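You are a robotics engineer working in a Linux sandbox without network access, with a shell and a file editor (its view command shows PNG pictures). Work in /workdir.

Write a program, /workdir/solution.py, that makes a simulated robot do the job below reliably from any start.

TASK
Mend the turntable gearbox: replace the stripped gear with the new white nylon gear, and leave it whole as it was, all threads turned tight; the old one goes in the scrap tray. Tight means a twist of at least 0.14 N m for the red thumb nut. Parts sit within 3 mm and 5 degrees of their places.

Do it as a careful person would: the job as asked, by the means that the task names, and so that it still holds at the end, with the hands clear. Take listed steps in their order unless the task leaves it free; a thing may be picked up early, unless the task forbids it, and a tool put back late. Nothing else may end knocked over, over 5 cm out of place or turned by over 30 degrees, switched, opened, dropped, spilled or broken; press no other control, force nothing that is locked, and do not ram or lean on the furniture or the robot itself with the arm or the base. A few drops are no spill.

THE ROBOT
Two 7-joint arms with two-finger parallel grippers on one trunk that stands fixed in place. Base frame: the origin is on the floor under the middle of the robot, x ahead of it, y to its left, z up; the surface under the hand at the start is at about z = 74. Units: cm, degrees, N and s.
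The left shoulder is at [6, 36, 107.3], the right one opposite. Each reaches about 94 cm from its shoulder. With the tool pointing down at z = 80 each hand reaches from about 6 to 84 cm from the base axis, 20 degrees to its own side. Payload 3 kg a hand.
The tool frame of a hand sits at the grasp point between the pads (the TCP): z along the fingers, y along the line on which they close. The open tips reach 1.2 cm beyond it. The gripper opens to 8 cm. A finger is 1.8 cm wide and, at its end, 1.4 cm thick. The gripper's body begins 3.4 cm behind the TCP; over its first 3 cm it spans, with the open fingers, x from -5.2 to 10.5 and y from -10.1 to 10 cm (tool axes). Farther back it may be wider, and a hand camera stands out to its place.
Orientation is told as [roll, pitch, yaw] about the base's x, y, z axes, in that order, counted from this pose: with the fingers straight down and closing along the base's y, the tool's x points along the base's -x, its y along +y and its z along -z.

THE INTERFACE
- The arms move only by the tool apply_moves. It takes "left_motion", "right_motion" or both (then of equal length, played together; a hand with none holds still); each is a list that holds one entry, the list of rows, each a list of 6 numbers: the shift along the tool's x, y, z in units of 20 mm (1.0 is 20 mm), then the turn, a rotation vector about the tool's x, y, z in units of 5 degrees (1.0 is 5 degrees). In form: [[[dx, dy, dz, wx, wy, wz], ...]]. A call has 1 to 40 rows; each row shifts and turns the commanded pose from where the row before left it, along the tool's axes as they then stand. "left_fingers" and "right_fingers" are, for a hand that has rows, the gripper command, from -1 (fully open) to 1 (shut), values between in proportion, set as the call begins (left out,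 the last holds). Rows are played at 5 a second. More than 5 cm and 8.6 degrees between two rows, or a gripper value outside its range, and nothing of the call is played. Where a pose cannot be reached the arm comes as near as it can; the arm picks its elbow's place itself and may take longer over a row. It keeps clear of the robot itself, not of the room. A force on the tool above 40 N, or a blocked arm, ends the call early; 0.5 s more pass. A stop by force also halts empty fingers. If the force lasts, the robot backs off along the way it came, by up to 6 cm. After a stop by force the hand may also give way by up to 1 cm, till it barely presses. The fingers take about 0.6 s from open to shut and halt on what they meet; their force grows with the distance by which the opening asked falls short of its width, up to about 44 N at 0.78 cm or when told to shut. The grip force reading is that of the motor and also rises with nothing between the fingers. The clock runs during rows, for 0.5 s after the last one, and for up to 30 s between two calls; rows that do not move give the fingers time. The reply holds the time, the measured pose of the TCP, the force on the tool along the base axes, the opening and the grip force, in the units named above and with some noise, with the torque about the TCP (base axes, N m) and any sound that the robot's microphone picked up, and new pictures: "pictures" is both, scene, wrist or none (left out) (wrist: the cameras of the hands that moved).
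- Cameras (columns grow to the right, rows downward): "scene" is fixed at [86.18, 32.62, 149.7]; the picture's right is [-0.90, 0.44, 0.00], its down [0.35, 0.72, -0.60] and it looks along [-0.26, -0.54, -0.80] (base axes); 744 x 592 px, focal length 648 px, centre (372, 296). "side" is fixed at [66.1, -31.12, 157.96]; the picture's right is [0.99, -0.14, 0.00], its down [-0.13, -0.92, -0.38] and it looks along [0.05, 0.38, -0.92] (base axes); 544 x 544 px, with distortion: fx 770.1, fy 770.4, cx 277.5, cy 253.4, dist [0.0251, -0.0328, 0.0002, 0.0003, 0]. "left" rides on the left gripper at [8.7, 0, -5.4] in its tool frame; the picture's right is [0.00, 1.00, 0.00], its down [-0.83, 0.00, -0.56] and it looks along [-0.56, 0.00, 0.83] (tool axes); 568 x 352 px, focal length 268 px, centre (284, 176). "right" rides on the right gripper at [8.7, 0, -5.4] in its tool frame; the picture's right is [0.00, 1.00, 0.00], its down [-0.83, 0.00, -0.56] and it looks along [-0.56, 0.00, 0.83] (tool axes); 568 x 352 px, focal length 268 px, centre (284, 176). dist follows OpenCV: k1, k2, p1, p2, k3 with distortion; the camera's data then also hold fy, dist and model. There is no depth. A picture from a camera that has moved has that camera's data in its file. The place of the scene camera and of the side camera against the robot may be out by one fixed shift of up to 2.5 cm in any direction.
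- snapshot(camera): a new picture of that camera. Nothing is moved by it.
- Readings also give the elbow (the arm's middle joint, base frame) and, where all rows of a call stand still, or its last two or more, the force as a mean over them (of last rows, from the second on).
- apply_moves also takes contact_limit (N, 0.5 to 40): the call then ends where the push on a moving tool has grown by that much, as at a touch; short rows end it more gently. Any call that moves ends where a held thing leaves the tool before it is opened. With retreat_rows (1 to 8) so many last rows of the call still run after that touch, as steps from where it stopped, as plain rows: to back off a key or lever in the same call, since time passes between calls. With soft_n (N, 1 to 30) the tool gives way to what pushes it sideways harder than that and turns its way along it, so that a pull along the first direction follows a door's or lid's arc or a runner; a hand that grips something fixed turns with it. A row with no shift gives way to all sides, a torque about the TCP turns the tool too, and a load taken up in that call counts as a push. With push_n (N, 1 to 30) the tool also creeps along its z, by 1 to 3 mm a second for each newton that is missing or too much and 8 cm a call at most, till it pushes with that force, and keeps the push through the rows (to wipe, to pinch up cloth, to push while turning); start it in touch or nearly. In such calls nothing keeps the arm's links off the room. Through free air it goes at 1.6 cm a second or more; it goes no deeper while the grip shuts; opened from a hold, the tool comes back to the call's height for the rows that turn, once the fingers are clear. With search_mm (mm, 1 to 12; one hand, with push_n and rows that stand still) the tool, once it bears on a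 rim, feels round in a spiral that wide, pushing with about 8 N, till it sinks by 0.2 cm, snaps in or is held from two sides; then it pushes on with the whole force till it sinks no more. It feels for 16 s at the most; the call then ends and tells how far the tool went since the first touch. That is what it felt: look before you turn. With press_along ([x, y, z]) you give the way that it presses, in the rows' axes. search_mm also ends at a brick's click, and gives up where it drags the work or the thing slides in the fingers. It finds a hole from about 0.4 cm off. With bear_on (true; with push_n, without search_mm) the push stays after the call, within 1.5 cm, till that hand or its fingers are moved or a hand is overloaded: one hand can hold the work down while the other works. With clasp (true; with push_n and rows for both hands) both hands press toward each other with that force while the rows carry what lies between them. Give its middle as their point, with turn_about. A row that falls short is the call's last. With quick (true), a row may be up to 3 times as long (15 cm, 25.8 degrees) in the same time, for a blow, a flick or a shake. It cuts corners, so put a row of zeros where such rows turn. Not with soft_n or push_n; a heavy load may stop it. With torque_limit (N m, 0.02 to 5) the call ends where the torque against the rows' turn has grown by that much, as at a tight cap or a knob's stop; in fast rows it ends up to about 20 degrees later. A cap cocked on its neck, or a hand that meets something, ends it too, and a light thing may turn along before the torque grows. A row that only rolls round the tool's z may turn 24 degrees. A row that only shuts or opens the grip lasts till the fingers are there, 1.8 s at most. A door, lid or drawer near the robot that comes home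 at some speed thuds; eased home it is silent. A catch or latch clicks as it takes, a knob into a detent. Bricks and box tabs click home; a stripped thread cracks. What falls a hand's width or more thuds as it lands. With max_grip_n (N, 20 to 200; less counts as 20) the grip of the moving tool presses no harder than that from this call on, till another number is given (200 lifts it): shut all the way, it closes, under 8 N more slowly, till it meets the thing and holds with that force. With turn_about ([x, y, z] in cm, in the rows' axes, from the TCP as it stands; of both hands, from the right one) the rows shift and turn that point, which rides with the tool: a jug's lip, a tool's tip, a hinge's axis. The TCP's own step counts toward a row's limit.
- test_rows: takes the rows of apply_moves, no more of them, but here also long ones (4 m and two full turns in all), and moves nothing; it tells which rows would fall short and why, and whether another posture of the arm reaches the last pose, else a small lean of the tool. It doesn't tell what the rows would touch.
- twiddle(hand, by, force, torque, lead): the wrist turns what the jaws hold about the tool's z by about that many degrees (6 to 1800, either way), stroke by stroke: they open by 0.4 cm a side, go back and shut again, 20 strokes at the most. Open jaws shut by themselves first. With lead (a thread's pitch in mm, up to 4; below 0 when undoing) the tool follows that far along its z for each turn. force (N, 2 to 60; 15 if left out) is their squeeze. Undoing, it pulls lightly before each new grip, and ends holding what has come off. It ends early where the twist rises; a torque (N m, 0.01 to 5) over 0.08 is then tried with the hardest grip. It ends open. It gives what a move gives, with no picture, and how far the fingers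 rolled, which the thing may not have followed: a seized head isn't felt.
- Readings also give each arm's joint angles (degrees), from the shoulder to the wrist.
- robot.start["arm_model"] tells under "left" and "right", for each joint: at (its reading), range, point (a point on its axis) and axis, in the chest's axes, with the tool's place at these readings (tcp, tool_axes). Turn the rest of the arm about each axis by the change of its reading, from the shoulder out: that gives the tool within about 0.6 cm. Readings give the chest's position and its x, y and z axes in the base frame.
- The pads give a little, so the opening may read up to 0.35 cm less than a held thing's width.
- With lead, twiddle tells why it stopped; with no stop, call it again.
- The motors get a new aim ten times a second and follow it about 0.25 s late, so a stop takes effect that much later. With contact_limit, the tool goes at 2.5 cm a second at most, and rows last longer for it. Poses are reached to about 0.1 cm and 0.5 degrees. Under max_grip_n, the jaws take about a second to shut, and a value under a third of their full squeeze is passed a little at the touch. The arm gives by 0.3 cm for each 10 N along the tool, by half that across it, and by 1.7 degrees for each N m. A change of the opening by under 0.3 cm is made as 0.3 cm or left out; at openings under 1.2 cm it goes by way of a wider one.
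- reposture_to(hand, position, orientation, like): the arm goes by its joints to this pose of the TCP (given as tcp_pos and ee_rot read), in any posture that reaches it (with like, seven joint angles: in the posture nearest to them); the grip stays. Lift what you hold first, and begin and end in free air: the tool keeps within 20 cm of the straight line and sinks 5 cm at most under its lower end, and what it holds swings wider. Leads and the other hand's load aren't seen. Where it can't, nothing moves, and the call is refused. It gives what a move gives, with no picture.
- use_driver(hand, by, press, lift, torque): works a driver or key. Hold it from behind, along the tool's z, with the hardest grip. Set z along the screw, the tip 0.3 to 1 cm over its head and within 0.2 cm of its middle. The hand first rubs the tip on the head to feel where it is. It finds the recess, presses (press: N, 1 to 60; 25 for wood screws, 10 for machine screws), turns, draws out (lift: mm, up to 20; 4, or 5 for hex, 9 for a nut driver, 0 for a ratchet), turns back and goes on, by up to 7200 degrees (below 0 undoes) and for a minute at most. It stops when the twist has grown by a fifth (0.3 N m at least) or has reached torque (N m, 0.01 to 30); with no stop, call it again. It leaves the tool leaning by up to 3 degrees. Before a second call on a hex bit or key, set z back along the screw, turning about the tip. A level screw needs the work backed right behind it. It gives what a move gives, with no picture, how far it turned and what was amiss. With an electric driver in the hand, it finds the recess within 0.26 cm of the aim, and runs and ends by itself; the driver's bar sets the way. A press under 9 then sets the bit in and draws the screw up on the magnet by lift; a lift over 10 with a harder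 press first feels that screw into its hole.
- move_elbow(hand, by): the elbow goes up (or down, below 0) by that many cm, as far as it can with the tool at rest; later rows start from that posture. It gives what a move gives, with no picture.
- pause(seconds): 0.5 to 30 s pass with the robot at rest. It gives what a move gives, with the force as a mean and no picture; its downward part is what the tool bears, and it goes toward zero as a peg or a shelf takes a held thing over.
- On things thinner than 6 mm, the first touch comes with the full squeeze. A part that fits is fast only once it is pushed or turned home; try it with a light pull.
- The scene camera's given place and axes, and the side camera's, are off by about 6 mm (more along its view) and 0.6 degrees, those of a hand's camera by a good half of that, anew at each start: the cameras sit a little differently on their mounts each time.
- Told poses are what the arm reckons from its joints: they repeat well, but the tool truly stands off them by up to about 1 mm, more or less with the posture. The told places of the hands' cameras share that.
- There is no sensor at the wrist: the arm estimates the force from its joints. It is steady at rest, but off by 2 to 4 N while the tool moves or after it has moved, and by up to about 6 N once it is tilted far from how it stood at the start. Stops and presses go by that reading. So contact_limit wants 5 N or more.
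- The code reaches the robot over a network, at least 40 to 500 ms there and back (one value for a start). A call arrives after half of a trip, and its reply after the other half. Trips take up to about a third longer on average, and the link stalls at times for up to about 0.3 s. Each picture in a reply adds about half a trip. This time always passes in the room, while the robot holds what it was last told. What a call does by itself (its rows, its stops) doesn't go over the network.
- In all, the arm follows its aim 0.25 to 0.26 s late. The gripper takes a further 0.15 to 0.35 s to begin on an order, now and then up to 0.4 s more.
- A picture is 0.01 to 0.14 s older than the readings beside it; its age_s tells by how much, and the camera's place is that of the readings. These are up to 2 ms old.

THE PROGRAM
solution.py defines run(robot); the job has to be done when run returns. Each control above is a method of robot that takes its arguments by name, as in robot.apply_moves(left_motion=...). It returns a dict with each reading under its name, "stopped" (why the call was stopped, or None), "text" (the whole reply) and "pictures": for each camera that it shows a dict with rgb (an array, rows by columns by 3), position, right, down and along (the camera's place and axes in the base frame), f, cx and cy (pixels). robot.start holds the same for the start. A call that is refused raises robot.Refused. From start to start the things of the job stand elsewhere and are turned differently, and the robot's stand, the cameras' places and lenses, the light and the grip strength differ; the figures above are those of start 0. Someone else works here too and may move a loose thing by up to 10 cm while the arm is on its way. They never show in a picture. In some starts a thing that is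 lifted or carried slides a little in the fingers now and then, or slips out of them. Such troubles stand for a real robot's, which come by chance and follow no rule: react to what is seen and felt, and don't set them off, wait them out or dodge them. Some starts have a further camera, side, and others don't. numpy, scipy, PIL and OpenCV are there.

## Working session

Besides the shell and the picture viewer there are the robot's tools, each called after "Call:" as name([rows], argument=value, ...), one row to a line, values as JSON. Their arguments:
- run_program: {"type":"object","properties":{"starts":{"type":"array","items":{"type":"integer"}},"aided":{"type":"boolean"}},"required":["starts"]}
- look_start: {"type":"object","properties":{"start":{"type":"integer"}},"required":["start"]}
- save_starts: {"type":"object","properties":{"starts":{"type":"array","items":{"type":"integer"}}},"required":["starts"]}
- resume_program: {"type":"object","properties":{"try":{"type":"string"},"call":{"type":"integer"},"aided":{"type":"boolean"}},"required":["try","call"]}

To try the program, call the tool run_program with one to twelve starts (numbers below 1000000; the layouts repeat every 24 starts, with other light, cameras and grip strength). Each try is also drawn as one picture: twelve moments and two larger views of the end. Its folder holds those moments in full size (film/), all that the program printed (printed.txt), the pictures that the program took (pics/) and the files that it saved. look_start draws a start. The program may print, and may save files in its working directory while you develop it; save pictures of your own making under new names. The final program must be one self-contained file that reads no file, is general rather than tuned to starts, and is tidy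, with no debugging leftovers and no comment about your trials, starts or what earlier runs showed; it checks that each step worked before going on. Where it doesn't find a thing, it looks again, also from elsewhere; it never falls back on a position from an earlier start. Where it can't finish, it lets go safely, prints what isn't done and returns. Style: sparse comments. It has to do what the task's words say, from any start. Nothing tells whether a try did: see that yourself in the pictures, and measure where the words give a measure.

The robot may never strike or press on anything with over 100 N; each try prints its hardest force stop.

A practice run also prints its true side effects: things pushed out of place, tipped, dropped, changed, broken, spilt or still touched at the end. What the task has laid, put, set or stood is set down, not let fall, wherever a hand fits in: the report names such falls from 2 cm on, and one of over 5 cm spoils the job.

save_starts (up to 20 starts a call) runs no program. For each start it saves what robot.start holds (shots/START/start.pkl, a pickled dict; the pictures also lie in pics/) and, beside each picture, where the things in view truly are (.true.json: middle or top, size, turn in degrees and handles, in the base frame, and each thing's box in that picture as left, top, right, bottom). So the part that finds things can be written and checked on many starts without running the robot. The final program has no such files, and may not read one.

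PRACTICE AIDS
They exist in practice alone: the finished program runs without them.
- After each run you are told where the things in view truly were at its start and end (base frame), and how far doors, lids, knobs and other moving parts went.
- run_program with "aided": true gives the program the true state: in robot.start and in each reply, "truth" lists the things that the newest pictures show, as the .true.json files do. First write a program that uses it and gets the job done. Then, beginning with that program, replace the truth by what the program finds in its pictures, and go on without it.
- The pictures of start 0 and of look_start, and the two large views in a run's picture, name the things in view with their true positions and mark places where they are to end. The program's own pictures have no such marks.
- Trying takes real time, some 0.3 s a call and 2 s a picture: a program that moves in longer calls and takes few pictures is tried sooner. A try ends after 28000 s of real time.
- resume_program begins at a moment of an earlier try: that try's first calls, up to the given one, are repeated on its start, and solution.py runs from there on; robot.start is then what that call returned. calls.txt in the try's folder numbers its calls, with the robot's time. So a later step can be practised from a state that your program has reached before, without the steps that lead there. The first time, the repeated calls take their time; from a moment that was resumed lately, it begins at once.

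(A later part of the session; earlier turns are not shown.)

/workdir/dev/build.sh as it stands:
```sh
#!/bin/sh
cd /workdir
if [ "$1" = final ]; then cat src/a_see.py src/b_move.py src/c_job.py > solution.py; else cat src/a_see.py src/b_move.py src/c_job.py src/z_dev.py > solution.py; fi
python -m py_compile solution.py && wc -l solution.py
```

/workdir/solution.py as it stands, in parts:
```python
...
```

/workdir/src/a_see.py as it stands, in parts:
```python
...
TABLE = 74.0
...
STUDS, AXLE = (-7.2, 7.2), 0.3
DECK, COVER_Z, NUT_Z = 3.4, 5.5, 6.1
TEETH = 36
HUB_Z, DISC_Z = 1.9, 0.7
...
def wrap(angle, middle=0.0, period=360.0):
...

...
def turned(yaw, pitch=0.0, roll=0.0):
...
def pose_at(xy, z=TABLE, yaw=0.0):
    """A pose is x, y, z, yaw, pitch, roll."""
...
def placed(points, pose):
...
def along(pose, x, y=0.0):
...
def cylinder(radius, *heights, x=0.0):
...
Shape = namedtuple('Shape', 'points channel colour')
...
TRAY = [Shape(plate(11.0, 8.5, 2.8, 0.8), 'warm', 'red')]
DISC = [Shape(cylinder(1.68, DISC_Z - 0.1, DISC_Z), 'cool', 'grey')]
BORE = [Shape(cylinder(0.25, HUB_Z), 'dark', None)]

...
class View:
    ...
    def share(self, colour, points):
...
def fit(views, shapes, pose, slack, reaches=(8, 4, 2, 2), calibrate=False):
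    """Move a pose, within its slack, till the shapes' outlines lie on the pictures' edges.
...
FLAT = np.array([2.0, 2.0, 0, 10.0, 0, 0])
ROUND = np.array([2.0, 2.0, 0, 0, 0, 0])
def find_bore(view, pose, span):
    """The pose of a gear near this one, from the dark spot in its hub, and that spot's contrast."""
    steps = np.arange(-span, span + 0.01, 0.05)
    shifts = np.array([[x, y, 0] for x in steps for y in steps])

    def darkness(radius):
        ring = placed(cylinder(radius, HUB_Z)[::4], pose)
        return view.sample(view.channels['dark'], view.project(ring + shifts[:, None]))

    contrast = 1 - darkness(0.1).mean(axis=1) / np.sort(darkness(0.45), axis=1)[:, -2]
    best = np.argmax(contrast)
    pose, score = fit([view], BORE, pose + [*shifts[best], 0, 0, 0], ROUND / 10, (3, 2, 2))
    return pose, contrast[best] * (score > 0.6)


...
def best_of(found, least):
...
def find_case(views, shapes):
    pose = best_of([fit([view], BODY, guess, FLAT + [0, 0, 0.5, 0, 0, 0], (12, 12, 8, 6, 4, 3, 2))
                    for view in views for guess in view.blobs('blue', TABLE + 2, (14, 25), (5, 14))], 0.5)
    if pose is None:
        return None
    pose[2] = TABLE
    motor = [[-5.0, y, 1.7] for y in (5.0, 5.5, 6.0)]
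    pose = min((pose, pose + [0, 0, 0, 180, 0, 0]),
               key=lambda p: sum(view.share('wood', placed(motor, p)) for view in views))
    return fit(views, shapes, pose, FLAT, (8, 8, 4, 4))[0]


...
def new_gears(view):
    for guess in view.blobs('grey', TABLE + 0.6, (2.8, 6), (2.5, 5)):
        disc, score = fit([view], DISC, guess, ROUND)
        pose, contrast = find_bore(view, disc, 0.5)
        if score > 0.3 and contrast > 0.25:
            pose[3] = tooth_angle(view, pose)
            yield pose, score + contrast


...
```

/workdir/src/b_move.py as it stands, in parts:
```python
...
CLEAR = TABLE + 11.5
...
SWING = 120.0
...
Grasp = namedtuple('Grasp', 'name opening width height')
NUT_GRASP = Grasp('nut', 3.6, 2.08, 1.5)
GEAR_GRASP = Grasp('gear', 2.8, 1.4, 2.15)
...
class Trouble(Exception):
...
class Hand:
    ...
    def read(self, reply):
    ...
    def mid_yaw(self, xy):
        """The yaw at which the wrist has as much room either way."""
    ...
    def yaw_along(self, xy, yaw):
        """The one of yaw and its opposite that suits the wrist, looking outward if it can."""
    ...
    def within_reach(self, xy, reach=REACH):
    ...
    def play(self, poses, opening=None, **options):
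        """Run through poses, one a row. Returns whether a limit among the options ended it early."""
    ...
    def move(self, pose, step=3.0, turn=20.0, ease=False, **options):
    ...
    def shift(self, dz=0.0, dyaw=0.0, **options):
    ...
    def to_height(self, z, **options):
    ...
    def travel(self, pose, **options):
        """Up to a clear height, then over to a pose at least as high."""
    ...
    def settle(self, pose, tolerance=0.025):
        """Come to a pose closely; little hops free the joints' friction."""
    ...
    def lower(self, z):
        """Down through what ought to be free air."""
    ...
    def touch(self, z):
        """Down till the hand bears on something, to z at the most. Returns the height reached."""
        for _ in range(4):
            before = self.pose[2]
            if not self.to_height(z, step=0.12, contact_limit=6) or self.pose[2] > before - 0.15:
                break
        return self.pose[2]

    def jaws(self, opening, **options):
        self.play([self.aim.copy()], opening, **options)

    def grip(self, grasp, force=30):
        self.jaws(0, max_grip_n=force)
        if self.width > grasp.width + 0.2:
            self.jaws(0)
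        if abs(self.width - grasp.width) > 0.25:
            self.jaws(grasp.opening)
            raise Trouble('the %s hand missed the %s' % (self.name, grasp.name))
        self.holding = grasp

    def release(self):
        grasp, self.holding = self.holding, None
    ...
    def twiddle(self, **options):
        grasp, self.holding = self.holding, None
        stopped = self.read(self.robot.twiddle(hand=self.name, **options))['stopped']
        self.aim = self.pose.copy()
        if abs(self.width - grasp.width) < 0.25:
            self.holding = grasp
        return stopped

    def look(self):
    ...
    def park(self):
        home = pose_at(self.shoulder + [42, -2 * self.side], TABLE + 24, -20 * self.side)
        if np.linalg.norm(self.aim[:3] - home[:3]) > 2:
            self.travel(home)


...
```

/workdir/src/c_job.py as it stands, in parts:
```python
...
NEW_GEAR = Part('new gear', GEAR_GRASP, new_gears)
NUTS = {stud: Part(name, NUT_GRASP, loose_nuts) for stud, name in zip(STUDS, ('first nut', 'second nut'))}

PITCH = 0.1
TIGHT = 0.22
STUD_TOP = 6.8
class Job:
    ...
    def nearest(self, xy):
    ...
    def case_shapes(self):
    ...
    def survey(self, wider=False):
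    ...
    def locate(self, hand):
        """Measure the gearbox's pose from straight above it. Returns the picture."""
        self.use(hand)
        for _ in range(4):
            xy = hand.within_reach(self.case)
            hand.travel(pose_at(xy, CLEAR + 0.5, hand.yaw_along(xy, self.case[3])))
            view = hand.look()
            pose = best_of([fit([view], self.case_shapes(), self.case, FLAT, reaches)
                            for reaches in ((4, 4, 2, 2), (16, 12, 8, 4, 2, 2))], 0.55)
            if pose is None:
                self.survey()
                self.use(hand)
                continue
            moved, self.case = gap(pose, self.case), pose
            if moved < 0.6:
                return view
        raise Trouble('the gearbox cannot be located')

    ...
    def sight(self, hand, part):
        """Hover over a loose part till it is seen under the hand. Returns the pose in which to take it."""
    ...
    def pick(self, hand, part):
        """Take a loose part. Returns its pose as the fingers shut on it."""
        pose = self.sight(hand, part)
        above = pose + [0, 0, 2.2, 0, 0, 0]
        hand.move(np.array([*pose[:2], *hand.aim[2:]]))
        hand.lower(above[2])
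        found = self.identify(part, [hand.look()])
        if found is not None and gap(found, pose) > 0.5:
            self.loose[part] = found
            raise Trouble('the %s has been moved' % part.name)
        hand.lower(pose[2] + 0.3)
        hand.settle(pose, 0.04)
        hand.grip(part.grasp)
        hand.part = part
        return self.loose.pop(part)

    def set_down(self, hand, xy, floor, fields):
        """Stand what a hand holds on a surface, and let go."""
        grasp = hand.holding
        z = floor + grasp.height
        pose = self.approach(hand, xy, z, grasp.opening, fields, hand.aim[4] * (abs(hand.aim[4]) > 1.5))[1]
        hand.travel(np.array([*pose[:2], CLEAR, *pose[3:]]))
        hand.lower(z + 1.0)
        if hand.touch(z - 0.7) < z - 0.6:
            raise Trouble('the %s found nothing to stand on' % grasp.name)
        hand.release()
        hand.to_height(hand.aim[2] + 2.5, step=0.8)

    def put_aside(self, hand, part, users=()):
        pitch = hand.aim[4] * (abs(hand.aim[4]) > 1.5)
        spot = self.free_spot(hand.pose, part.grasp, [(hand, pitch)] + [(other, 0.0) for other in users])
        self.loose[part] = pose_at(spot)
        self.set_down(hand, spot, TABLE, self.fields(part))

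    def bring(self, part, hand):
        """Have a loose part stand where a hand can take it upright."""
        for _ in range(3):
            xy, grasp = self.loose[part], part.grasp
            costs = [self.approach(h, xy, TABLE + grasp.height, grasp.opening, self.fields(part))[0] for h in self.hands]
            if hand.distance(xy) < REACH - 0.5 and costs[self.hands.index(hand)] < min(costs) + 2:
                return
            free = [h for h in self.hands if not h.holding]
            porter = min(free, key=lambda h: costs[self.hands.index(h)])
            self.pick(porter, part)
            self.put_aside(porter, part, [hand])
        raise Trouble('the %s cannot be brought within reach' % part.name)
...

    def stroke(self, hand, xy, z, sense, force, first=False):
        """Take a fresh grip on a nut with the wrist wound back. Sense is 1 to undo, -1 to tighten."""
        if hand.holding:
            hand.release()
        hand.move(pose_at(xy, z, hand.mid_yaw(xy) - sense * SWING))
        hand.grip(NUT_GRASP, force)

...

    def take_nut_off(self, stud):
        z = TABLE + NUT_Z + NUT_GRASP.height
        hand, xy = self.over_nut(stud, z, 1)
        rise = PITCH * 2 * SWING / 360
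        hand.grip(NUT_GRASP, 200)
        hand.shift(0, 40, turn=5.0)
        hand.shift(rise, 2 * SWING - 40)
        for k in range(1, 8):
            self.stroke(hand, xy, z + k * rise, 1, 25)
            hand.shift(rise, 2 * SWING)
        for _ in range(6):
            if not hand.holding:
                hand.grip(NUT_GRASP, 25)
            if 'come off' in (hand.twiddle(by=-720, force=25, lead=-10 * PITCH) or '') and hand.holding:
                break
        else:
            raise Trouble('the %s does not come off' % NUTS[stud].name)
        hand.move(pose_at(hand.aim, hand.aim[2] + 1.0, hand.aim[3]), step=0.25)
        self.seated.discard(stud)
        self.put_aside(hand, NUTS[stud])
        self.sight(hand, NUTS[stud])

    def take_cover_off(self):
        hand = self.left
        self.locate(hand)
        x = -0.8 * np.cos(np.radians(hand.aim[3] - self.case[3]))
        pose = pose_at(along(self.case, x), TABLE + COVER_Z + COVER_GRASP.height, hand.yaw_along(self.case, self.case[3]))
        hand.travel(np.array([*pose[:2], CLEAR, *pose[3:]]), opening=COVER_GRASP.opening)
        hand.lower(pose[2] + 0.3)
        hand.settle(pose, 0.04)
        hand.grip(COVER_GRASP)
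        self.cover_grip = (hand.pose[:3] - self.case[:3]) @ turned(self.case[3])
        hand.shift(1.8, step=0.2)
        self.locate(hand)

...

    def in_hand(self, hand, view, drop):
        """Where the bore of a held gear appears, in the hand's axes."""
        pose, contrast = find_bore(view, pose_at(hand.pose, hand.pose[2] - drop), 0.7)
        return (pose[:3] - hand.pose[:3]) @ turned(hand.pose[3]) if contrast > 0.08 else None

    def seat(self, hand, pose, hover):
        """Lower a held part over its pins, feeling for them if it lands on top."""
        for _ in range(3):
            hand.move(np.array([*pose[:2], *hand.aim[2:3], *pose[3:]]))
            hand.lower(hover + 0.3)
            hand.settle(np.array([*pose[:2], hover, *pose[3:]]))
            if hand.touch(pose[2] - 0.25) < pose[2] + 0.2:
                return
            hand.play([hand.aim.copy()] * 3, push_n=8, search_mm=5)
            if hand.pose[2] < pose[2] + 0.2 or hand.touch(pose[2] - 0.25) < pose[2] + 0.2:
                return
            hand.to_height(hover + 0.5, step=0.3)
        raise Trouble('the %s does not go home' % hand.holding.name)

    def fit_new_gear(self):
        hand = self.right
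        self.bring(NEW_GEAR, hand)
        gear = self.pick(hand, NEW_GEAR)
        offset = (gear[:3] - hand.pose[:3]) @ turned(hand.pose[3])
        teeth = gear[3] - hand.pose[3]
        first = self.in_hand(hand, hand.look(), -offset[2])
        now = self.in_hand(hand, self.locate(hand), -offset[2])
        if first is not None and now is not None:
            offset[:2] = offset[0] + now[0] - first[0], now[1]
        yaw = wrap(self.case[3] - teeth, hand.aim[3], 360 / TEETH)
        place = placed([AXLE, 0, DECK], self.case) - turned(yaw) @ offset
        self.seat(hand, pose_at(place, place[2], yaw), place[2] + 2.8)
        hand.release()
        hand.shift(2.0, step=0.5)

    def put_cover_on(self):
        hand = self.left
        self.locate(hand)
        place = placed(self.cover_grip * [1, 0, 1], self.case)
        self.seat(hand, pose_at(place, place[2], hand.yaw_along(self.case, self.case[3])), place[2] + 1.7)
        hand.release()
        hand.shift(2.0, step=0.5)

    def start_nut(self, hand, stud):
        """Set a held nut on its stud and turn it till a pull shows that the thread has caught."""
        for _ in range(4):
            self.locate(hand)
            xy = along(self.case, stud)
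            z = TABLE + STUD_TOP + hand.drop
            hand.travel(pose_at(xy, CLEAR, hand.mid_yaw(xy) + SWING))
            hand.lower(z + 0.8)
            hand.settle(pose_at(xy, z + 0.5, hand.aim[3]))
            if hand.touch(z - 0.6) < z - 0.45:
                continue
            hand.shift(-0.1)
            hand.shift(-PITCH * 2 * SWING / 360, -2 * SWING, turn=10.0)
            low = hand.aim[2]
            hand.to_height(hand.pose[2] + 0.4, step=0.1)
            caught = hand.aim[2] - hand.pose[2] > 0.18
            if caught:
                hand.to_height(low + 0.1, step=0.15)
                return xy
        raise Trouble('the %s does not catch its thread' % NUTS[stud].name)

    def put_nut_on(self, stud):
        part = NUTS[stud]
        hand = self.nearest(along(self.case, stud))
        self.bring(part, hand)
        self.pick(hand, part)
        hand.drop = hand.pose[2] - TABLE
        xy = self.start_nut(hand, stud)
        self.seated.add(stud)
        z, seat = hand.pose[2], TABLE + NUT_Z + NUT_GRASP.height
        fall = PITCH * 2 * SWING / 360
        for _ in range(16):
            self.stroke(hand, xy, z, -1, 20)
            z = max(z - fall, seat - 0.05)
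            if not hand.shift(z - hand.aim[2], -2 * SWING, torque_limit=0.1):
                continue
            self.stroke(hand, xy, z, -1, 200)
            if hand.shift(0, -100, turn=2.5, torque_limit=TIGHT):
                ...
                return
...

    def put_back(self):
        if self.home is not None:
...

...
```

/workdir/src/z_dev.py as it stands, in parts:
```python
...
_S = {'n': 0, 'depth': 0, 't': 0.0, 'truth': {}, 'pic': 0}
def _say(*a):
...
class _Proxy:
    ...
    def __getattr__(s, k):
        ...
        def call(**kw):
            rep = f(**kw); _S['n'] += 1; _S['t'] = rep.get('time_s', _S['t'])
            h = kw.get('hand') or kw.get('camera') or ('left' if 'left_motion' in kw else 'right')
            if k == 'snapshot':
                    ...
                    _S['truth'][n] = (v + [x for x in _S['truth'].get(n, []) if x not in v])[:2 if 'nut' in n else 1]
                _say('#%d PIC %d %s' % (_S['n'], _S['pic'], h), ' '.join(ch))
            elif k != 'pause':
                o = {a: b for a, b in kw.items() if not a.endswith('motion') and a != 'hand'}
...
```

```bash
cd /workdir; python - <<'E'
p='src/a_see.py'; s=open(p).read()
s=s.replace("""    contrast = 1 - darkness(0.1).mean(axis=1) / np.sort(darkness(0.45), axis=1)[:, -2]
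""","""    contrast = 1 - (darkness(0.1).mean(axis=1) - 1) / (np.sort(darkness(0.45), axis=1)[:, -2] - 1)
""")
s=s.replace("""        disc, score = fit([view], DISC, guess, ROUND)
        pose, contrast = find_bore(view, disc, 0.5)
        if score > 0.3 and contrast > 0.25:
""","""        pose, contrast = find_bore(view, guess, 0.7)
        score = view.share('grey', placed(cylinder(1.3, DISC_Z), pose)) - view.share('grey', placed(cylinder(2.6, DISC_Z), pose))
        if score > 0.5 and contrast > 0.2:
""")
s=s.replace("""DISC = [Shape(cylinder(1.68, DISC_Z - 0.1, DISC_Z), 'cool', 'grey')]
""","")
open(p,'w').write(s)

p='src/b_move.py'; s=open(p).read()
s=s.replace("""        stopped = self.read(self.robot.twiddle(hand=self.name, **options))['stopped']
""","""        yaw = self.pose[3]
        reply = self.read(self.robot.twiddle(hand=self.name, **options))
""").replace("""            self.holding = grasp
        return stopped
""","""            self.holding = grasp
        return reply['stopped'] or '', abs(reply['fingers rolled'])
""").replace("        yaw = self.pose[3]\n        reply","        reply")
s=s.replace("""        home = pose_at(self.shoulder + [42, -2 * self.side], TABLE + 24, -20 * self.side)
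""","""        home = pose_at(self.shoulder + [42, -2 * self.side], TABLE + 24, -20 * self.side)
        if self.holding:
            home = pose_at((62, 30 * self.side), CLEAR + 1, 80)
""")
s=s.replace("NUT_GRASP = Grasp('nut', 3.6, 2.08, 1.5)","NUT_GRASP = Grasp('nut', 3.6, 2.08, 1.55)")
open(p,'w').write(s)

p='src/c_job.py'; s=open(p).read()
a=s.index("        for _ in range(4):\n            xy = hand.within_reach(self.case)\n"); b=s.index("            if pose is None:\n                self.survey()")
s=s[:a]+"""        for _ in range(4):
            xy, views = hand.within_reach(self.case), []
            yaw = hand.yaw_along(xy, self.case[3])
            for turn in (wrap(yaw + 90, hand.mid_yaw(xy), 180), yaw):
                hand.travel(pose_at(xy, CLEAR + 0.5, turn))
                views.append(hand.look())
            pose = best_of([fit(views, self.case_shapes(), self.case, FLAT, reaches)
                            for reaches in ((4, 4, 2, 2), (16, 12, 8, 4, 2, 2))], 0.55)
"""+s[b:]
s=s.replace("            if moved < 0.6:\n                return view\n","            if moved < 0.6:\n                return views\n")
a=s.index("    def stroke("); b=s.index("    def take_cover_off")
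s=s[:a]+'''    def take_nut_off(self, stud):
        hand = self.nearest(along(self.case, stud))
        self.locate(hand)
        xy, z = along(self.case, stud), TABLE + NUT_Z + NUT_GRASP.height
        hand.travel(pose_at(xy, CLEAR, hand.mid_yaw(xy)), opening=NUT_GRASP.opening)
        hand.lower(z + 0.3)
        hand.settle(pose_at(xy, z, hand.aim[3]), 0.05)
        hand.grip(NUT_GRASP, 40)
        hand.shift(0, 45, turn=5.0)
        for _ in range(6):
            if 'come off' in hand.twiddle(by=-1800, force=25, lead=-PITCH)[0] and hand.holding:
                break
        else:
            raise Trouble('the %s does not come off' % NUTS[stud].name)
        hand.move(pose_at(hand.aim, hand.aim[2] + 1.0, hand.aim[3]), step=0.25)
        self.seated.discard(stud)
        self.put_aside(hand, NUTS[stud])
        self.sight(hand, NUTS[stud])

'''+s[b:]
s=s.replace("PITCH = 0.1\nTIGHT = 0.22","PITCH = 1.0\nTIGHT = 0.2")
a=s.index("    def in_hand("); b=s.index("    def put_cover_on")
s=s[:a]+'''    def seat(self, hand, pose, hover):
        """Lower a held part over its pins, feeling for them if it lands on top."""
        home = pose[2] + 0.3 * (hover - pose[2])
        for _ in range(3):
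            hand.move(np.array([*pose[:2], *hand.aim[2:3], *pose[3:]]))
            hand.lower(hover + 0.6)
            hand.settle(np.array([*pose[:2], hover + 0.3, *pose[3:]]))
            if hand.touch(pose[2] - 0.25) < home:
                return
            hand.play([hand.aim.copy()] * 3, push_n=8, search_mm=5)
            if hand.pose[2] < home or hand.touch(pose[2] - 0.25) < home:
                return
            hand.to_height(hover + 0.8, step=0.3)
        raise Trouble('the %s does not go home' % hand.holding.name)

    def fit_new_gear(self):
        hand = self.right
        self.bring(NEW_GEAR, hand)
        gear = self.pick(hand, NEW_GEAR)
        offset = (gear[:3] - hand.pose[:3]) @ turned(hand.pose[3]) * [1, 0, 1]
        teeth = gear[3] - hand.pose[3]
        hand.look()
        self.locate(hand)
        yaw = wrap(self.case[3] - teeth, hand.aim[3], 360 / TEETH)
        place = placed([AXLE, 0, DECK], self.case) - turned(yaw) @ offset
        self.seat(hand, pose_at(place, place[2], yaw), place[2] + 2.8)
        hand.release()
        hand.shift(2.0, step=0.5)

'''+s[b:]
s=s.replace("hand.shift(-PITCH * 2 * SWING / 360, -2 * SWING, turn=10.0)","hand.shift(-0.1 * PITCH * 2 * SWING / 360, -2 * SWING, turn=10.0)")
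s=s.replace("""            hand.lower(z + 0.8)
            hand.settle(pose_at(xy, z + 0.5, hand.aim[3]))""","""            hand.lower(z + 1.0)
            hand.settle(pose_at(xy, z + 0.7, hand.aim[3]))""")
a=s.index("        z, seat = hand.pose[2], TABLE + NUT_Z"); b=s.index("    def put_back")
s=s[:a]+'''        hand.release()
        hand.settle(pose_at(xy, TABLE + STUD_TOP + NUT_GRASP.height, hand.mid_yaw(xy)), 0.05)
        total, firm = 0, 0
        for _ in range(8):
            stopped, rolled = hand.twiddle(by=1800, force=25, torque=TIGHT, lead=PITCH)
            total += rolled
            firm = firm + 1 if 'torque' in stopped and total > 1800 else 0
            if firm > 1 and rolled < 45:
                break
        else:
            raise Trouble('the %s does not get tight' % part.name)
        hand.jaws(NUT_GRASP.opening)
        hand.settle(pose_at(xy, TABLE + NUT_Z + NUT_GRASP.height + 0.05, hand.mid_yaw(xy)), 0.05)
        hand.grip(NUT_GRASP, 40)
        hand.shift(0, -20, turn=2.0)
        hand.release()
        hand.shift(2.0, step=0.5)
        hand.look()

'''+s[b:]
s=s.replace("""        hand.grip(part.grasp)
        hand.part = part
""","""        hand.grip(part.grasp)
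""")
s=s.replace("""        hand.travel(np.array([*pose[:2], CLEAR, *pose[3:]]))
        hand.lower(z + 1.0)
""","""        hand.travel(np.array([*pose[:2], CLEAR, *pose[3:]]))
        hand.lower(z + 1.0)
        hand.look()
""")
open(p,'w').write(s)

p='src/z_dev.py'; s=open(p).read()
s=s.replace("""                _say('#%d PIC %d %s' % (_S['n'], _S['pic'], h), ' '.join(ch))
""","""                held = ''
                for x in rep.get('truth') or []:
                    if 'centre' in x and rep[h + '_grip_width'] < 4.6 and rep[h + '_grasp_force'] > 8 and x['name'] in ('red thumb nut', 'white nylon gear', 'stripped gear', 'gearbox cover'):
                        ro, pi, ya = rep[h + '_ee_rot']
                        d = (np.array(x['centre']) - rep[h + '_tcp_pos']) @ turned(ya, pi, ro)
                        if np.linalg.norm(d) < 2.5: held = ' HELD %s %s tilt %s' % (x['name'].split()[-2], d, x['tilt'])
                _say('#%d PIC %d %s%s' % (_S['n'], _S['pic'], h, held), ' '.join(ch))
""")
s=s.replace("""            h = kw.get('hand')""","""            if k == 'twiddle' and 'keys' not in _S: _S['keys'] = 1; _say('KEYS', list(rep))
            if 'fingers rolled' not in rep and k == 'twiddle': rep['fingers rolled'] = float(rep['text'].split('fingers rolled:')[1].split()[0])
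            h = kw.get('hand')""")
open(p,'w').write(s)
E
dev/build.sh
```

```text
1071 solution.py
```

Call:
run_program(starts=[0,2,3,4,5,6,7,8,9,10,11,12], aided=true)

```text
start 0: the program ran to its end; ended at 6 s after 4 calls; force stops 0; side effects: none; picture: runs/021_start0/film.png
truly, at the start (base frame, cm): gearbox case middle [79.3, -4.3, 77.4], turned 3.0 degrees; brass gear middle [76.4, -6.3, 78.4], turned 3.0 degrees; white nylon gear middle [76.8, 10.8, 75.0], turned -8.0 degrees; black gear middle [83.1, -5.9, 78.4], turned 3.0 degrees; gearbox cover middle [79.4, -6.1, 79.8], turned 3.0 degrees; red thumb nut middle [72.2, -6.5, 80.9], turned 3.0 degrees; red thumb nut middle [86.6, -5.8, 80.9], turned 3.0 degrees; stripped gear middle [79.7, -6.1, 78.4], turned 3.0 degrees; scrap tray top [79.2, -19.2, 74.4], turned -90.0 degrees; blue t-shirt middle [74.5, 28.4, 76.6], its own corners (two of the hem, then the upper outer ends) [[65.7, 33.1, 74.2], [77.3, 21.3, 74.2], [79.2, 23.5, 75.6], [72.3, 35.8, 74.1]], the middle of its top edge [85.2, 22.0, 74.8], 20% lying open; rack jaw middle [88.5, 7.5, 76.5], turned 165.0 degrees; orange t-shirt middle [76.5, -36.5, 76.6], its own corners (two of the hem, then the upper outer ends) [[77.9, -26.6, 74.2], [70.8, -41.6, 74.2], [73.5, -42.6, 75.6], [82.7, -31.9, 74.1]], the middle of its top edge [74.1, -48.8, 74.8], 20% lying open; scrap tray middle [79.2, -19.2, 75.4], turned -90.0 degrees
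truly, at the end (base frame, cm): gearbox case middle [79.3, -4.3, 77.4], turned 3.0 degrees; brass gear middle [76.4, -6.3, 78.4], turned 3.0 degrees; white nylon gear middle [76.8, 10.8, 75.0], turned -8.0 degrees; black gear middle [83.1, -5.9, 78.4], turned 3.0 degrees; gearbox cover middle [79.4, -6.1, 79.8], turned 3.0 degrees; red thumb nut middle [72.2, -6.5, 80.9], turned 3.0 degrees; red thumb nut middle [86.6, -5.8, 80.9], turned 3.0 degrees; stripped gear middle [79.7, -6.1, 78.4], turned 3.0 degrees; scrap tray top [79.2, -19.2, 74.4], turned -90.0 degrees; blue t-shirt middle [74.5, 28.4, 76.6], its own corners (two of the hem, then the upper outer ends) [[65.7, 33.1, 74.2], [77.3, 21.3, 74.2], [79.2, 23.5, 75.6], [72.3, 35.8, 74.1]], the middle of its top edge [85.2, 22.0, 74.8], 20% lying open; folded teal t-shirt middle [73.4, 53.1, 77.1], turned -89.0 degrees; orange t-shirt middle [76.5, -36.5, 76.6], its own corners (two of the hem, then the upper outer ends) [[77.9, -26.6, 74.2], [70.8, -41.6, 74.2], [73.5, -42.6, 75.6], [82.7, -31.9, 74.1]], the middle of its top edge [74.1, -48.8, 74.8], 20% lying open; folded teal t-shirt middle [73.7, 52.3, 75.0], turned -91.0 degrees; scrap tray middle [79.2, -19.2, 75.4], turned -90.0 degrees; rack jaw middle [88.5, 7.5, 76.5], turned 165.0 degrees
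Traceback (most recent call last):
  File "solution.py", line 1068, in run
    _run(_Proxy(robot))
    ~~~~^^^^^^^^^^^^^^^
  File "solution.py", line 973, in run
    step()
    ~~~~^^
  File "solution.py", line 1038, in g
    r = f(self, *a, **k)
  File "solution.py", line 771, in prepare
    self.survey()
    ~~~~~~~~~~~^^
  File "solution.py", line 1038, in g
    r = f(self, *a, **k)
  File "solution.py", line 575, in survey
    self.views.append(hand.look())
                      ~~~~~~~~~^^
  File "solution.py", line 452, in look
    reply = self.robot.snapshot(camera=self.name)
  File "solution.py", line 1012, in call
    if 'centre' in x and rep[h + '_grip_width'] < 4.6 and rep[h + '_grasp_force'] > 8 and x['name'] in ('red thumb nut', 'white nylon gear', 'stripped gear', 'gearbox cover'):
                         ~~~^^^^^^^^^^^^^^^^^^^
KeyError: 'left_grip_width'

sim 6 real 5 calls 4 pics 1

start 2: the program ran to its end; ended at 7 s after 4 calls; force stops 0; side effects: none; picture: runs/021_start2/film.png
truly, at the start (base frame, cm): gearbox case middle [66.8, -0.7, 77.4], turned -14.0 degrees; brass gear middle [63.4, -1.7, 78.4], turned -14.0 degrees; white nylon gear middle [75.5, 11.2, 75.0], turned 19.0 degrees; black gear middle [70.0, -3.3, 78.4], turned -14.0 degrees; gearbox cover middle [66.4, -2.5, 79.8], turned -14.0 degrees; red thumb nut middle [59.4, -0.8, 80.9], turned -14.0 degrees; red thumb nut middle [73.4, -4.1, 80.9], turned -14.0 degrees; stripped gear middle [66.7, -2.5, 78.4], turned -14.0 degrees; scrap tray top [70.7, -14.8, 74.4], turned 15.0 degrees; orange t-shirt middle [76.5, -36.5, 76.6], its own corners (two of the hem, then the upper outer ends) [[77.9, -26.6, 74.2], [70.8, -41.6, 74.2], [73.5, -42.6,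 75.6], [82.7, -31.9, 74.1]], the middle of its top edge [74.1, -48.8, 74.8], 20% lying open; scrap tray middle [70.7, -14.8, 75.4], turned 15.0 degrees; blue t-shirt middle [74.5, 28.4, 76.6], its own corners (two of the hem, then the upper outer ends) [[65.7, 33.1, 74.2], [77.3, 21.3, 74.2], [79.2, 23.5, 75.6], [72.3, 35.8, 74.1]], the middle of its top edge [85.2, 22.0, 74.8], 20% lying open; rack jaw middle [88.5, 7.5, 76.5], turned 165.0 degrees
truly, at the end (base frame, cm): gearbox case middle [66.8, -0.7, 77.4], turned -14.0 degrees; brass gear middle [63.4, -1.7, 78.4], turned -14.0 degrees; white nylon gear middle [75.5, 11.2, 75.0], turned 19.0 degrees; black gear middle [70.0, -3.3, 78.4], turned -14.0 degrees; gearbox cover middle [66.4, -2.5, 79.8], turned -14.0 degrees; red thumb nut middle [59.4, -0.8, 80.9], turned -14.0 degrees; red thumb nut middle [73.4, -4.1, 80.9], turned -14.0 degrees; stripped gear middle [66.7, -2.5, 78.4], turned -14.0 degrees; scrap tray top [70.7, -14.8, 74.4], turned 15.0 degrees; blue t-shirt middle [74.5, 28.4, 76.6], its own corners (two of the hem, then the upper outer ends) [[65.7, 33.1, 74.2], [77.3, 21.3, 74.2], [79.2, 23.5, 75.6], [72.3, 35.8, 74.1]], the middle of its top edge [85.2, 22.0, 74.8], 20% lying open; folded teal t-shirt middle [73.4, 53.1, 77.1], turned -89.0 degrees; orange t-shirt middle [76.5, -36.5, 76.6], its own corners (two of the hem, then the upper outer ends) [[77.9, -26.6, 74.2], [70.8, -41.6, 74.2], [73.5, -42.6, 75.6], [82.7, -31.9, 74.1]], the middle of its top edge [74.1, -48.8, 74.8], 20% lying open; folded teal t-shirt middle [73.7, 52.3, 75.0], turned -91.0 degrees; scrap tray middle [70.7, -14.8, 75.4], turned 15.0 degrees; rack jaw middle [88.5, 7.5, 76.5], turned 165.0 degrees
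Traceback (most recent call last):
  File "solution.py", line 1068, in run
    _run(_Proxy(robot))
    ~~~~^^^^^^^^^^^^^^^
  File "solution.py", line 973, in run
    step()
    ~~~~^^
  File "solution.py", line 1038, in g
    r = f(self, *a, **k)
  File "solution.py", line 771, in prepare
    self.survey()
    ~~~~~~~~~~~^^
  File "solution.py", line 1038, in g
    r = f(self, *a, **k)
  File "solution.py", line 575, in survey
    self.views.append(hand.look())
                      ~~~~~~~~~^^
  File "solution.py", line 452, in look
    reply = self.robot.snapshot(camera=self.name)
  File "solution.py", line 1012, in call
    if 'centre' in x and rep[h + '_grip_width'] < 4.6 and rep[h + '_grasp_force'] > 8 and x['name'] in ('red thumb nut', 'white nylon gear', 'stripped gear', 'gearbox cover'):
                         ~~~^^^^^^^^^^^^^^^^^^^
KeyError: 'left_grip_width'

sim 6 real 5 calls 4 pics 1

start 3: the program ran to its end; ended at 7 s after 4 calls; force stops 0; side effects: none; picture: runs/021_start3/film.png
truly, at the start (base frame, cm): gearbox case middle [62.1, 3.8, 77.4], turned 58.0 degrees; brass gear middle [62.1, 0.3, 78.4], turned 58.0 degrees; white nylon gear middle [77.9, 7.6, 75.0], turned 14.0 degrees; black gear middle [65.6, 6.0, 78.4], turned 58.0 degrees; gearbox cover middle [63.7, 2.8, 79.8], turned 58.0 degrees; red thumb nut middle [59.9, -3.3, 80.9], turned 58.0 degrees; red thumb nut middle [67.5, 9.0, 80.9], turned 58.0 degrees; stripped gear middle [63.8, 3.1, 78.4], turned 58.0 degrees; scrap tray top [71.8, -16.4, 74.4], turned -21.0 degrees; orange t-shirt middle [76.5, -36.5, 76.6], its own corners (two of the hem, then the upper outer ends) [[77.9, -26.6, 74.2], [70.8, -41.6, 74.2], [73.5, -42.6, 75.6], [82.7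, -31.9, 74.1]], the middle of its top edge [74.1, -48.8, 74.8], 20% lying open; scrap tray middle [71.8, -16.4, 75.4], turned -21.0 degrees; blue t-shirt middle [74.5, 28.4, 76.6], its own corners (two of the hem, then the upper outer ends) [[65.7, 33.1, 74.2], [77.3, 21.3, 74.2], [79.2, 23.5, 75.6], [72.3, 35.8, 74.1]], the middle of its top edge [85.2, 22.0, 74.8], 20% lying open
truly, at the end (base frame, cm): gearbox case middle [62.1, 3.8, 77.4], turned 58.0 degrees; brass gear middle [62.1, 0.3, 78.4], turned 58.0 degrees; white nylon gear middle [77.9, 7.6, 75.0], turned 14.0 degrees; black gear middle [65.6, 6.0, 78.4], turned 58.0 degrees; gearbox cover middle [63.7, 2.8, 79.8], turned 58.0 degrees; red thumb nut middle [59.9, -3.3, 80.9], turned 58.0 degrees; red thumb nut middle [67.5, 9.0, 80.9], turned 58.0 degrees; stripped gear middle [63.8, 3.1, 78.4], turned 58.0 degrees; scrap tray top [71.8, -16.4, 74.4], turned -21.0 degrees; blue t-shirt middle [74.5, 28.4, 76.6], its own corners (two of the hem, then the upper outer ends) [[65.7, 33.1, 74.2], [77.3, 21.3, 74.2], [79.2, 23.5, 75.6], [72.3, 35.8, 74.1]], the middle of its top edge [85.2, 22.0, 74.8], 20% lying open; folded teal t-shirt middle [73.4, 53.1, 77.1], turned -89.0 degrees; orange t-shirt middle [76.5, -36.5, 76.6], its own corners (two of the hem, then the upper outer ends) [[77.9, -26.6, 74.2], [70.8, -41.6, 74.2], [73.5, -42.6, 75.6], [82.7, -31.9, 74.1]], the middle of its top edge [74.1, -48.8, 74.8], 20% lying open; folded teal t-shirt middle [73.7, 52.3, 75.0], turned -91.0 degrees; scrap tray middle [71.8, -16.4, 75.4], turned -21.0 degrees; rack jaw middle [88.5, 7.5, 76.5], turned 165.0 degrees
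Traceback (most recent call last):
  File "solution.py", line 1068, in run
    _run(_Proxy(robot))
    ~~~~^^^^^^^^^^^^^^^
  File "solution.py", line 973, in run
    step()
    ~~~~^^
  File "solution.py", line 1038, in g
    r = f(self, *a, **k)
  File "solution.py", line 771, in prepare
    self.survey()
    ~~~~~~~~~~~^^
  File "solution.py", line 1038, in g
    r = f(self, *a, **k)
  File "solution.py", line 575, in survey
    self.views.append(hand.look())
                      ~~~~~~~~~^^
  File "solution.py", line 452, in look
    reply = self.robot.snapshot(camera=self.name)
  File "solution.py", line 1012, in call
    if 'centre' in x and rep[h + '_grip_width'] < 4.6 and rep[h + '_grasp_force'] > 8 and x['name'] in ('red thumb nut', 'white nylon gear', 'stripped gear', 'gearbox cover'):
                         ~~~^^^^^^^^^^^^^^^^^^^
KeyError: 'left_grip_width'

sim 6 real 5 calls 4 pics 1

start 4: the program ran to its end; ended at 6 s after 4 calls; force stops 0; side effects: none; picture: runs/021_start4/film.png
truly, at the start (base frame, cm): gearbox case middle [72.4, 6.7, 77.4], turned -32.0 degrees; brass gear middle [68.9, 6.7, 78.4], turned -32.0 degrees; white nylon gear middle [84.1, 21.1, 75.0], turned 13.0 degrees; black gear middle [74.6, 3.2, 78.4], turned -32.0 degrees; gearbox cover middle [71.5, 5.2, 79.8], turned -32.0 degrees; red thumb nut middle [65.3, 8.9, 80.9], turned -32.0 degrees; red thumb nut middle [77.6, 1.4, 80.9], turned -32.0 degrees; stripped gear middle [71.7, 5.0, 78.4], turned -32.0 degrees; scrap tray top [74.1, -12.0, 74.4], turned -106.0 degrees; scrap tray middle [74.1, -12.0, 75.4], turned -106.0 degrees; orange t-shirt middle [81.5, -26.5, 76.6], its own corners (two of the hem, then the upper outer ends)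 [[82.9, -16.6, 74.2], [75.8, -31.6, 74.2], [78.5, -32.6, 75.6], [87.7, -21.9, 74.1]], the middle of its top edge [79.1, -38.8, 74.8], 20% lying open
truly, at the end (base frame, cm): gearbox case middle [72.4, 6.7, 77.4], turned -32.0 degrees; brass gear middle [68.9, 6.7, 78.4], turned -32.0 degrees; white nylon gear middle [84.1, 21.1, 75.0], turned 13.0 degrees; black gear middle [74.6, 3.2, 78.4], turned -32.0 degrees; gearbox cover middle [71.5, 5.2, 79.8], turned -32.0 degrees; red thumb nut middle [65.3, 8.9, 80.9], turned -32.0 degrees; red thumb nut middle [77.6, 1.4, 80.9], turned -32.0 degrees; stripped gear middle [71.7, 5.0, 78.4], turned -32.0 degrees; scrap tray top [74.1, -12.0, 74.4], turned -106.0 degrees; blue t-shirt middle [79.5, 38.4, 76.6], its own corners (two of the hem, then the upper outer ends) [[70.7, 43.1, 74.2], [82.3, 31.3, 74.2], [84.2, 33.5, 75.6], [77.3, 45.8, 74.1]], the middle of its top edge [90.2, 32.0, 74.8], 20% lying open; orange t-shirt middle [81.5, -26.5, 76.6], its own corners (two of the hem, then the upper outer ends) [[82.9, -16.6, 74.2], [75.8, -31.6, 74.2], [78.5, -32.6, 75.6], [87.7, -21.9, 74.1]], the middle of its top edge [79.1, -38.8, 74.8], 20% lying open; scrap tray middle [74.1, -12.0, 75.4], turned -106.0 degrees; folded teal t-shirt middle [78.4, 63.1, 77.1], turned -89.0 degrees; rack jaw middle [93.5, 17.5, 76.5], turned 165.0 degrees; folded teal t-shirt middle [78.7, 62.3, 75.0], turned -91.0 degrees
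Traceback (most recent call last):
  File "solution.py", line 1068, in run
    _run(_Proxy(robot))
    ~~~~^^^^^^^^^^^^^^^
  File "solution.py", line 973, in run
    step()
    ~~~~^^
  File "solution.py", line 1038, in g
    r = f(self, *a, **k)
  File "solution.py", line 771, in prepare
    self.survey()
    ~~~~~~~~~~~^^
  File "solution.py", line 1038, in g
    r = f(self, *a, **k)
  File "solution.py", line 575, in survey
    self.views.append(hand.look())
                      ~~~~~~~~~^^
  File "solution.py", line 452, in look
    reply = self.robot.snapshot(camera=self.name)
  File "solution.py", line 1012, in call
    if 'centre' in x and rep[h + '_grip_width'] < 4.6 and rep[h + '_grasp_force'] > 8 and x['name'] in ('red thumb nut', 'white nylon gear', 'stripped gear', 'gearbox cover'):
                         ~~~^^^^^^^^^^^^^^^^^^^
KeyError: 'left_grip_width'

sim 6 real 5 calls 4 pics 1

start 5: the program ran to its end; ended at 6 s after 4 calls; force stops 0; side effects: none; picture: runs/021_start5/film.png
truly, at the start (base frame, cm): gearbox case middle [66.8, -9.7, 77.4], turned -17.0 degrees; brass gear middle [63.4, -10.6, 78.4], turned -17.0 degrees; white nylon gear middle [77.2, 7.3, 75.0], turned -25.0 degrees; black gear middle [69.9, -12.5, 78.4], turned -17.0 degrees; gearbox cover middle [66.3, -11.4, 79.8], turned -17.0 degrees; red thumb nut middle [59.4, -9.4, 80.9], turned -17.0 degrees; red thumb nut middle [73.2, -13.5, 80.9], turned -17.0 degrees; stripped gear middle [66.6, -11.5, 78.4], turned -17.0 degrees; scrap tray top [73.8, -24.7, 74.4], turned -93.0 degrees; orange t-shirt middle [76.5, -41.5, 76.6], its own corners (two of the hem, then the upper outer ends) [[77.9, -31.6, 74.2], [70.8, -46.6, 74.2], [73.5, -47.6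, 75.6], [82.7, -36.9, 74.1]], the middle of its top edge [74.1, -53.8, 74.8], 20% lying open; scrap tray middle [73.8, -24.7, 75.4], turned -93.0 degrees; blue t-shirt middle [74.5, 23.4, 76.6], its own corners (two of the hem, then the upper outer ends) [[65.7, 28.1, 74.2], [77.3, 16.3, 74.2], [79.2, 18.5, 75.6], [72.3, 30.8, 74.1]], the middle of its top edge [85.2, 17.0, 74.8], 20% lying open; rack jaw middle [88.5, 2.5, 76.5], turned 165.0 degrees
truly, at the end (base frame, cm): gearbox case middle [66.8, -9.7, 77.4], turned -17.0 degrees; brass gear middle [63.4, -10.6, 78.4], turned -17.0 degrees; white nylon gear middle [77.2, 7.3, 75.0], turned -25.0 degrees; black gear middle [69.9, -12.5, 78.4], turned -17.0 degrees; gearbox cover middle [66.3, -11.4, 79.8], turned -17.0 degrees; red thumb nut middle [59.4, -9.4, 80.9], turned -17.0 degrees; red thumb nut middle [73.2, -13.5, 80.9], turned -17.0 degrees; stripped gear middle [66.6, -11.5, 78.4], turned -17.0 degrees; scrap tray top [73.8, -24.7, 74.4], turned -93.0 degrees; blue t-shirt middle [74.5, 23.4, 76.6], its own corners (two of the hem, then the upper outer ends) [[65.7, 28.1, 74.2], [77.3, 16.3, 74.2], [79.2, 18.5, 75.6], [72.3, 30.8, 74.1]], the middle of its top edge [85.2, 17.0, 74.8], 20% lying open; folded teal t-shirt middle [73.4, 48.1, 77.1], turned -89.0 degrees; folded teal t-shirt middle [73.7, 47.3, 75.0], turned -91.0 degrees; scrap tray middle [73.8, -24.7, 75.4], turned -93.0 degrees; orange t-shirt middle [76.5, -41.5, 76.6], its own corners (two of the hem, then the upper outer ends) [[77.9, -31.6, 74.2], [70.8, -46.6, 74.2], [73.5, -47.6, 75.6], [82.7, -36.9, 74.1]], the middle of its top edge [74.1, -53.8, 74.8], 20% lying open
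Traceback (most recent call last):
  File "solution.py", line 1068, in run
    _run(_Proxy(robot))
    ~~~~^^^^^^^^^^^^^^^
  File "solution.py", line 973, in run
    step()
    ~~~~^^
  File "solution.py", line 1038, in g
    r = f(self, *a, **k)
  File "solution.py", line 771, in prepare
    self.survey()
    ~~~~~~~~~~~^^
  File "solution.py", line 1038, in g
    r = f(self, *a, **k)
  File "solution.py", line 575, in survey
    self.views.append(hand.look())
                      ~~~~~~~~~^^
  File "solution.py", line 452, in look
    reply = self.robot.snapshot(camera=self.name)
  File "solution.py", line 1012, in call
    if 'centre' in x and rep[h + '_grip_width'] < 4.6 and rep[h + '_grasp_force'] > 8 and x['name'] in ('red thumb nut', 'white nylon gear', 'stripped gear', 'gearbox cover'):
                         ~~~^^^^^^^^^^^^^^^^^^^
KeyError: 'left_grip_width'

sim 6 real 5 calls 4 pics 1

start 6: the program ran to its end; ended at 6 s after 4 calls; force stops 0; side effects: none; picture: runs/021_start6/film.png
truly, at the start (base frame, cm): gearbox case middle [69.3, 9.8, 77.4], turned 3.0 degrees; brass gear middle [66.4, 7.9, 78.4], turned 3.0 degrees; white nylon gear middle [79.7, 22.9, 75.0], turned -24.0 degrees; black gear middle [73.1, 8.2, 78.4], turned 3.0 degrees; gearbox cover middle [69.4, 8.0, 79.8], turned 3.0 degrees; red thumb nut middle [62.2, 7.7, 80.9], turned 3.0 degrees; red thumb nut middle [76.6, 8.3, 80.9], turned 3.0 degrees; stripped gear middle [69.7, 8.0, 78.4], turned 3.0 degrees; scrap tray top [77.7, -6.1, 74.4], turned 83.0 degrees; orange t-shirt middle [76.5, -26.5, 76.6], its own corners (two of the hem, then the upper outer ends) [[77.9, -16.6, 74.2], [70.8, -31.6, 74.2], [73.5, -32.6, 75.6], [82.7, -21.9,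 74.1]], the middle of its top edge [74.1, -38.8, 74.8], 20% lying open; blue t-shirt middle [74.5, 38.4, 76.6], its own corners (two of the hem, then the upper outer ends) [[65.7, 43.1, 74.2], [77.3, 31.3, 74.2], [79.2, 33.5, 75.6], [72.3, 45.8, 74.1]], the middle of its top edge [85.2, 32.0, 74.8], 20% lying open; scrap tray middle [77.7, -6.1, 75.4], turned 83.0 degrees
truly, at the end (base frame, cm): gearbox case middle [69.3, 9.8, 77.4], turned 3.0 degrees; brass gear middle [66.4, 7.9, 78.4], turned 3.0 degrees; white nylon gear middle [79.7, 22.9, 75.0], turned -24.0 degrees; black gear middle [73.1, 8.2, 78.4], turned 3.0 degrees; gearbox cover middle [69.4, 8.0, 79.8], turned 3.0 degrees; red thumb nut middle [62.2, 7.7, 80.9], turned 3.0 degrees; red thumb nut middle [76.6, 8.3, 80.9], turned 3.0 degrees; stripped gear middle [69.7, 8.0, 78.4], turned 3.0 degrees; scrap tray top [77.7, -6.1, 74.4], turned 83.0 degrees; blue t-shirt middle [74.5, 38.4, 76.6], its own corners (two of the hem, then the upper outer ends) [[65.7, 43.1, 74.2], [77.3, 31.3, 74.2], [79.2, 33.5, 75.6], [72.3, 45.8, 74.1]], the middle of its top edge [85.2, 32.0, 74.8], 20% lying open; orange t-shirt middle [76.5, -26.5, 76.6], its own corners (two of the hem, then the upper outer ends) [[77.9, -16.6, 74.2], [70.8, -31.6, 74.2], [73.5, -32.6, 75.6], [82.7, -21.9, 74.1]], the middle of its top edge [74.1, -38.8, 74.8], 20% lying open; rack jaw middle [88.5, 17.5, 76.5], turned 165.0 degrees; folded teal t-shirt middle [73.4, 63.1, 77.1], turned -89.0 degrees; folded teal t-shirt middle [73.7, 62.3, 75.0], turned -91.0 degrees
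Traceback (most recent call last):
  File "solution.py", line 1068, in run
    _run(_Proxy(robot))
    ~~~~^^^^^^^^^^^^^^^
  File "solution.py", line 973, in run
    step()
    ~~~~^^
  File "solution.py", line 1038, in g
    r = f(self, *a, **k)
  File "solution.py", line 771, in prepare
    self.survey()
    ~~~~~~~~~~~^^
  File "solution.py", line 1038, in g
    r = f(self, *a, **k)
  File "solution.py", line 575, in survey
    self.views.append(hand.look())
                      ~~~~~~~~~^^
  File "solution.py", line 452, in look
    reply = self.robot.snapshot(camera=self.name)
  File "solution.py", line 1012, in call
    if 'centre' in x and rep[h + '_grip_width'] < 4.6 and rep[h + '_grasp_force'] > 8 and x['name'] in ('red thumb nut', 'white nylon gear', 'stripped gear', 'gearbox cover'):
                         ~~~^^^^^^^^^^^^^^^^^^^
KeyError: 'left_grip_width'

sim 6 real 4 calls 4 pics 1

start 7: the program ran to its end; ended at 6 s after 4 calls; force stops 0; side effects: none; picture: runs/021_start7/film.png
truly, at the start (base frame, cm): gearbox case middle [74.2, -6.3, 77.4], turned -1.0 degrees; brass gear middle [71.1, -8.1, 78.4], turned -1.0 degrees; white nylon gear middle [76.1, 4.4, 75.0], turned -5.0 degrees; black gear middle [77.8, -8.2, 78.4], turned -1.0 degrees; gearbox cover middle [74.1, -8.1, 79.8], turned -1.0 degrees; red thumb nut middle [66.9, -8.0, 80.9], turned -1.0 degrees; red thumb nut middle [81.3, -8.3, 80.9], turned -1.0 degrees; stripped gear middle [74.4, -8.1, 78.4], turned -1.0 degrees; scrap tray top [72.2, -22.1, 74.4], turned -85.0 degrees; blue t-shirt middle [74.5, 23.4, 76.6], its own corners (two of the hem, then the upper outer ends) [[65.7, 28.1, 74.2], [77.3, 16.3, 74.2], [79.2, 18.5, 75.6], [72.3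, 30.8, 74.1]], the middle of its top edge [85.2, 17.0, 74.8], 20% lying open; scrap tray middle [72.2, -22.1, 75.4], turned -85.0 degrees; orange t-shirt middle [76.5, -41.5, 76.6], its own corners (two of the hem, then the upper outer ends) [[77.9, -31.6, 74.2], [70.8, -46.6, 74.2], [73.5, -47.6, 75.6], [82.7, -36.9, 74.1]], the middle of its top edge [74.1, -53.8, 74.8], 20% lying open
truly, at the end (base frame, cm): gearbox case middle [74.2, -6.3, 77.4], turned -1.0 degrees; brass gear middle [71.1, -8.1, 78.4], turned -1.0 degrees; white nylon gear middle [76.1, 4.4, 75.0], turned -5.0 degrees; black gear middle [77.8, -8.2, 78.4], turned -1.0 degrees; gearbox cover middle [74.1, -8.1, 79.8], turned -1.0 degrees; red thumb nut middle [66.9, -8.0, 80.9], turned -1.0 degrees; red thumb nut middle [81.3, -8.3, 80.9], turned -1.0 degrees; stripped gear middle [74.4, -8.1, 78.4], turned -1.0 degrees; scrap tray top [72.2, -22.1, 74.4], turned -85.0 degrees; blue t-shirt middle [74.5, 23.4, 76.6], its own corners (two of the hem, then the upper outer ends) [[65.7, 28.1, 74.2], [77.3, 16.3, 74.2], [79.2, 18.5, 75.6], [72.3, 30.8, 74.1]], the middle of its top edge [85.2, 17.0, 74.8], 20% lying open; folded teal t-shirt middle [73.4, 48.1, 77.1], turned -89.0 degrees; folded teal t-shirt middle [73.7, 47.3, 75.0], turned -91.0 degrees; scrap tray middle [72.2, -22.1, 75.4], turned -85.0 degrees; orange t-shirt middle [76.5, -41.5, 76.6], its own corners (two of the hem, then the upper outer ends) [[77.9, -31.6, 74.2], [70.8, -46.6, 74.2], [73.5, -47.6, 75.6], [82.7, -36.9, 74.1]], the middle of its top edge [74.1, -53.8, 74.8], 20% lying open
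Traceback (most recent call last):
  File "solution.py", line 1068, in run
    _run(_Proxy(robot))
    ~~~~^^^^^^^^^^^^^^^
  File "solution.py", line 973, in run
    step()
    ~~~~^^
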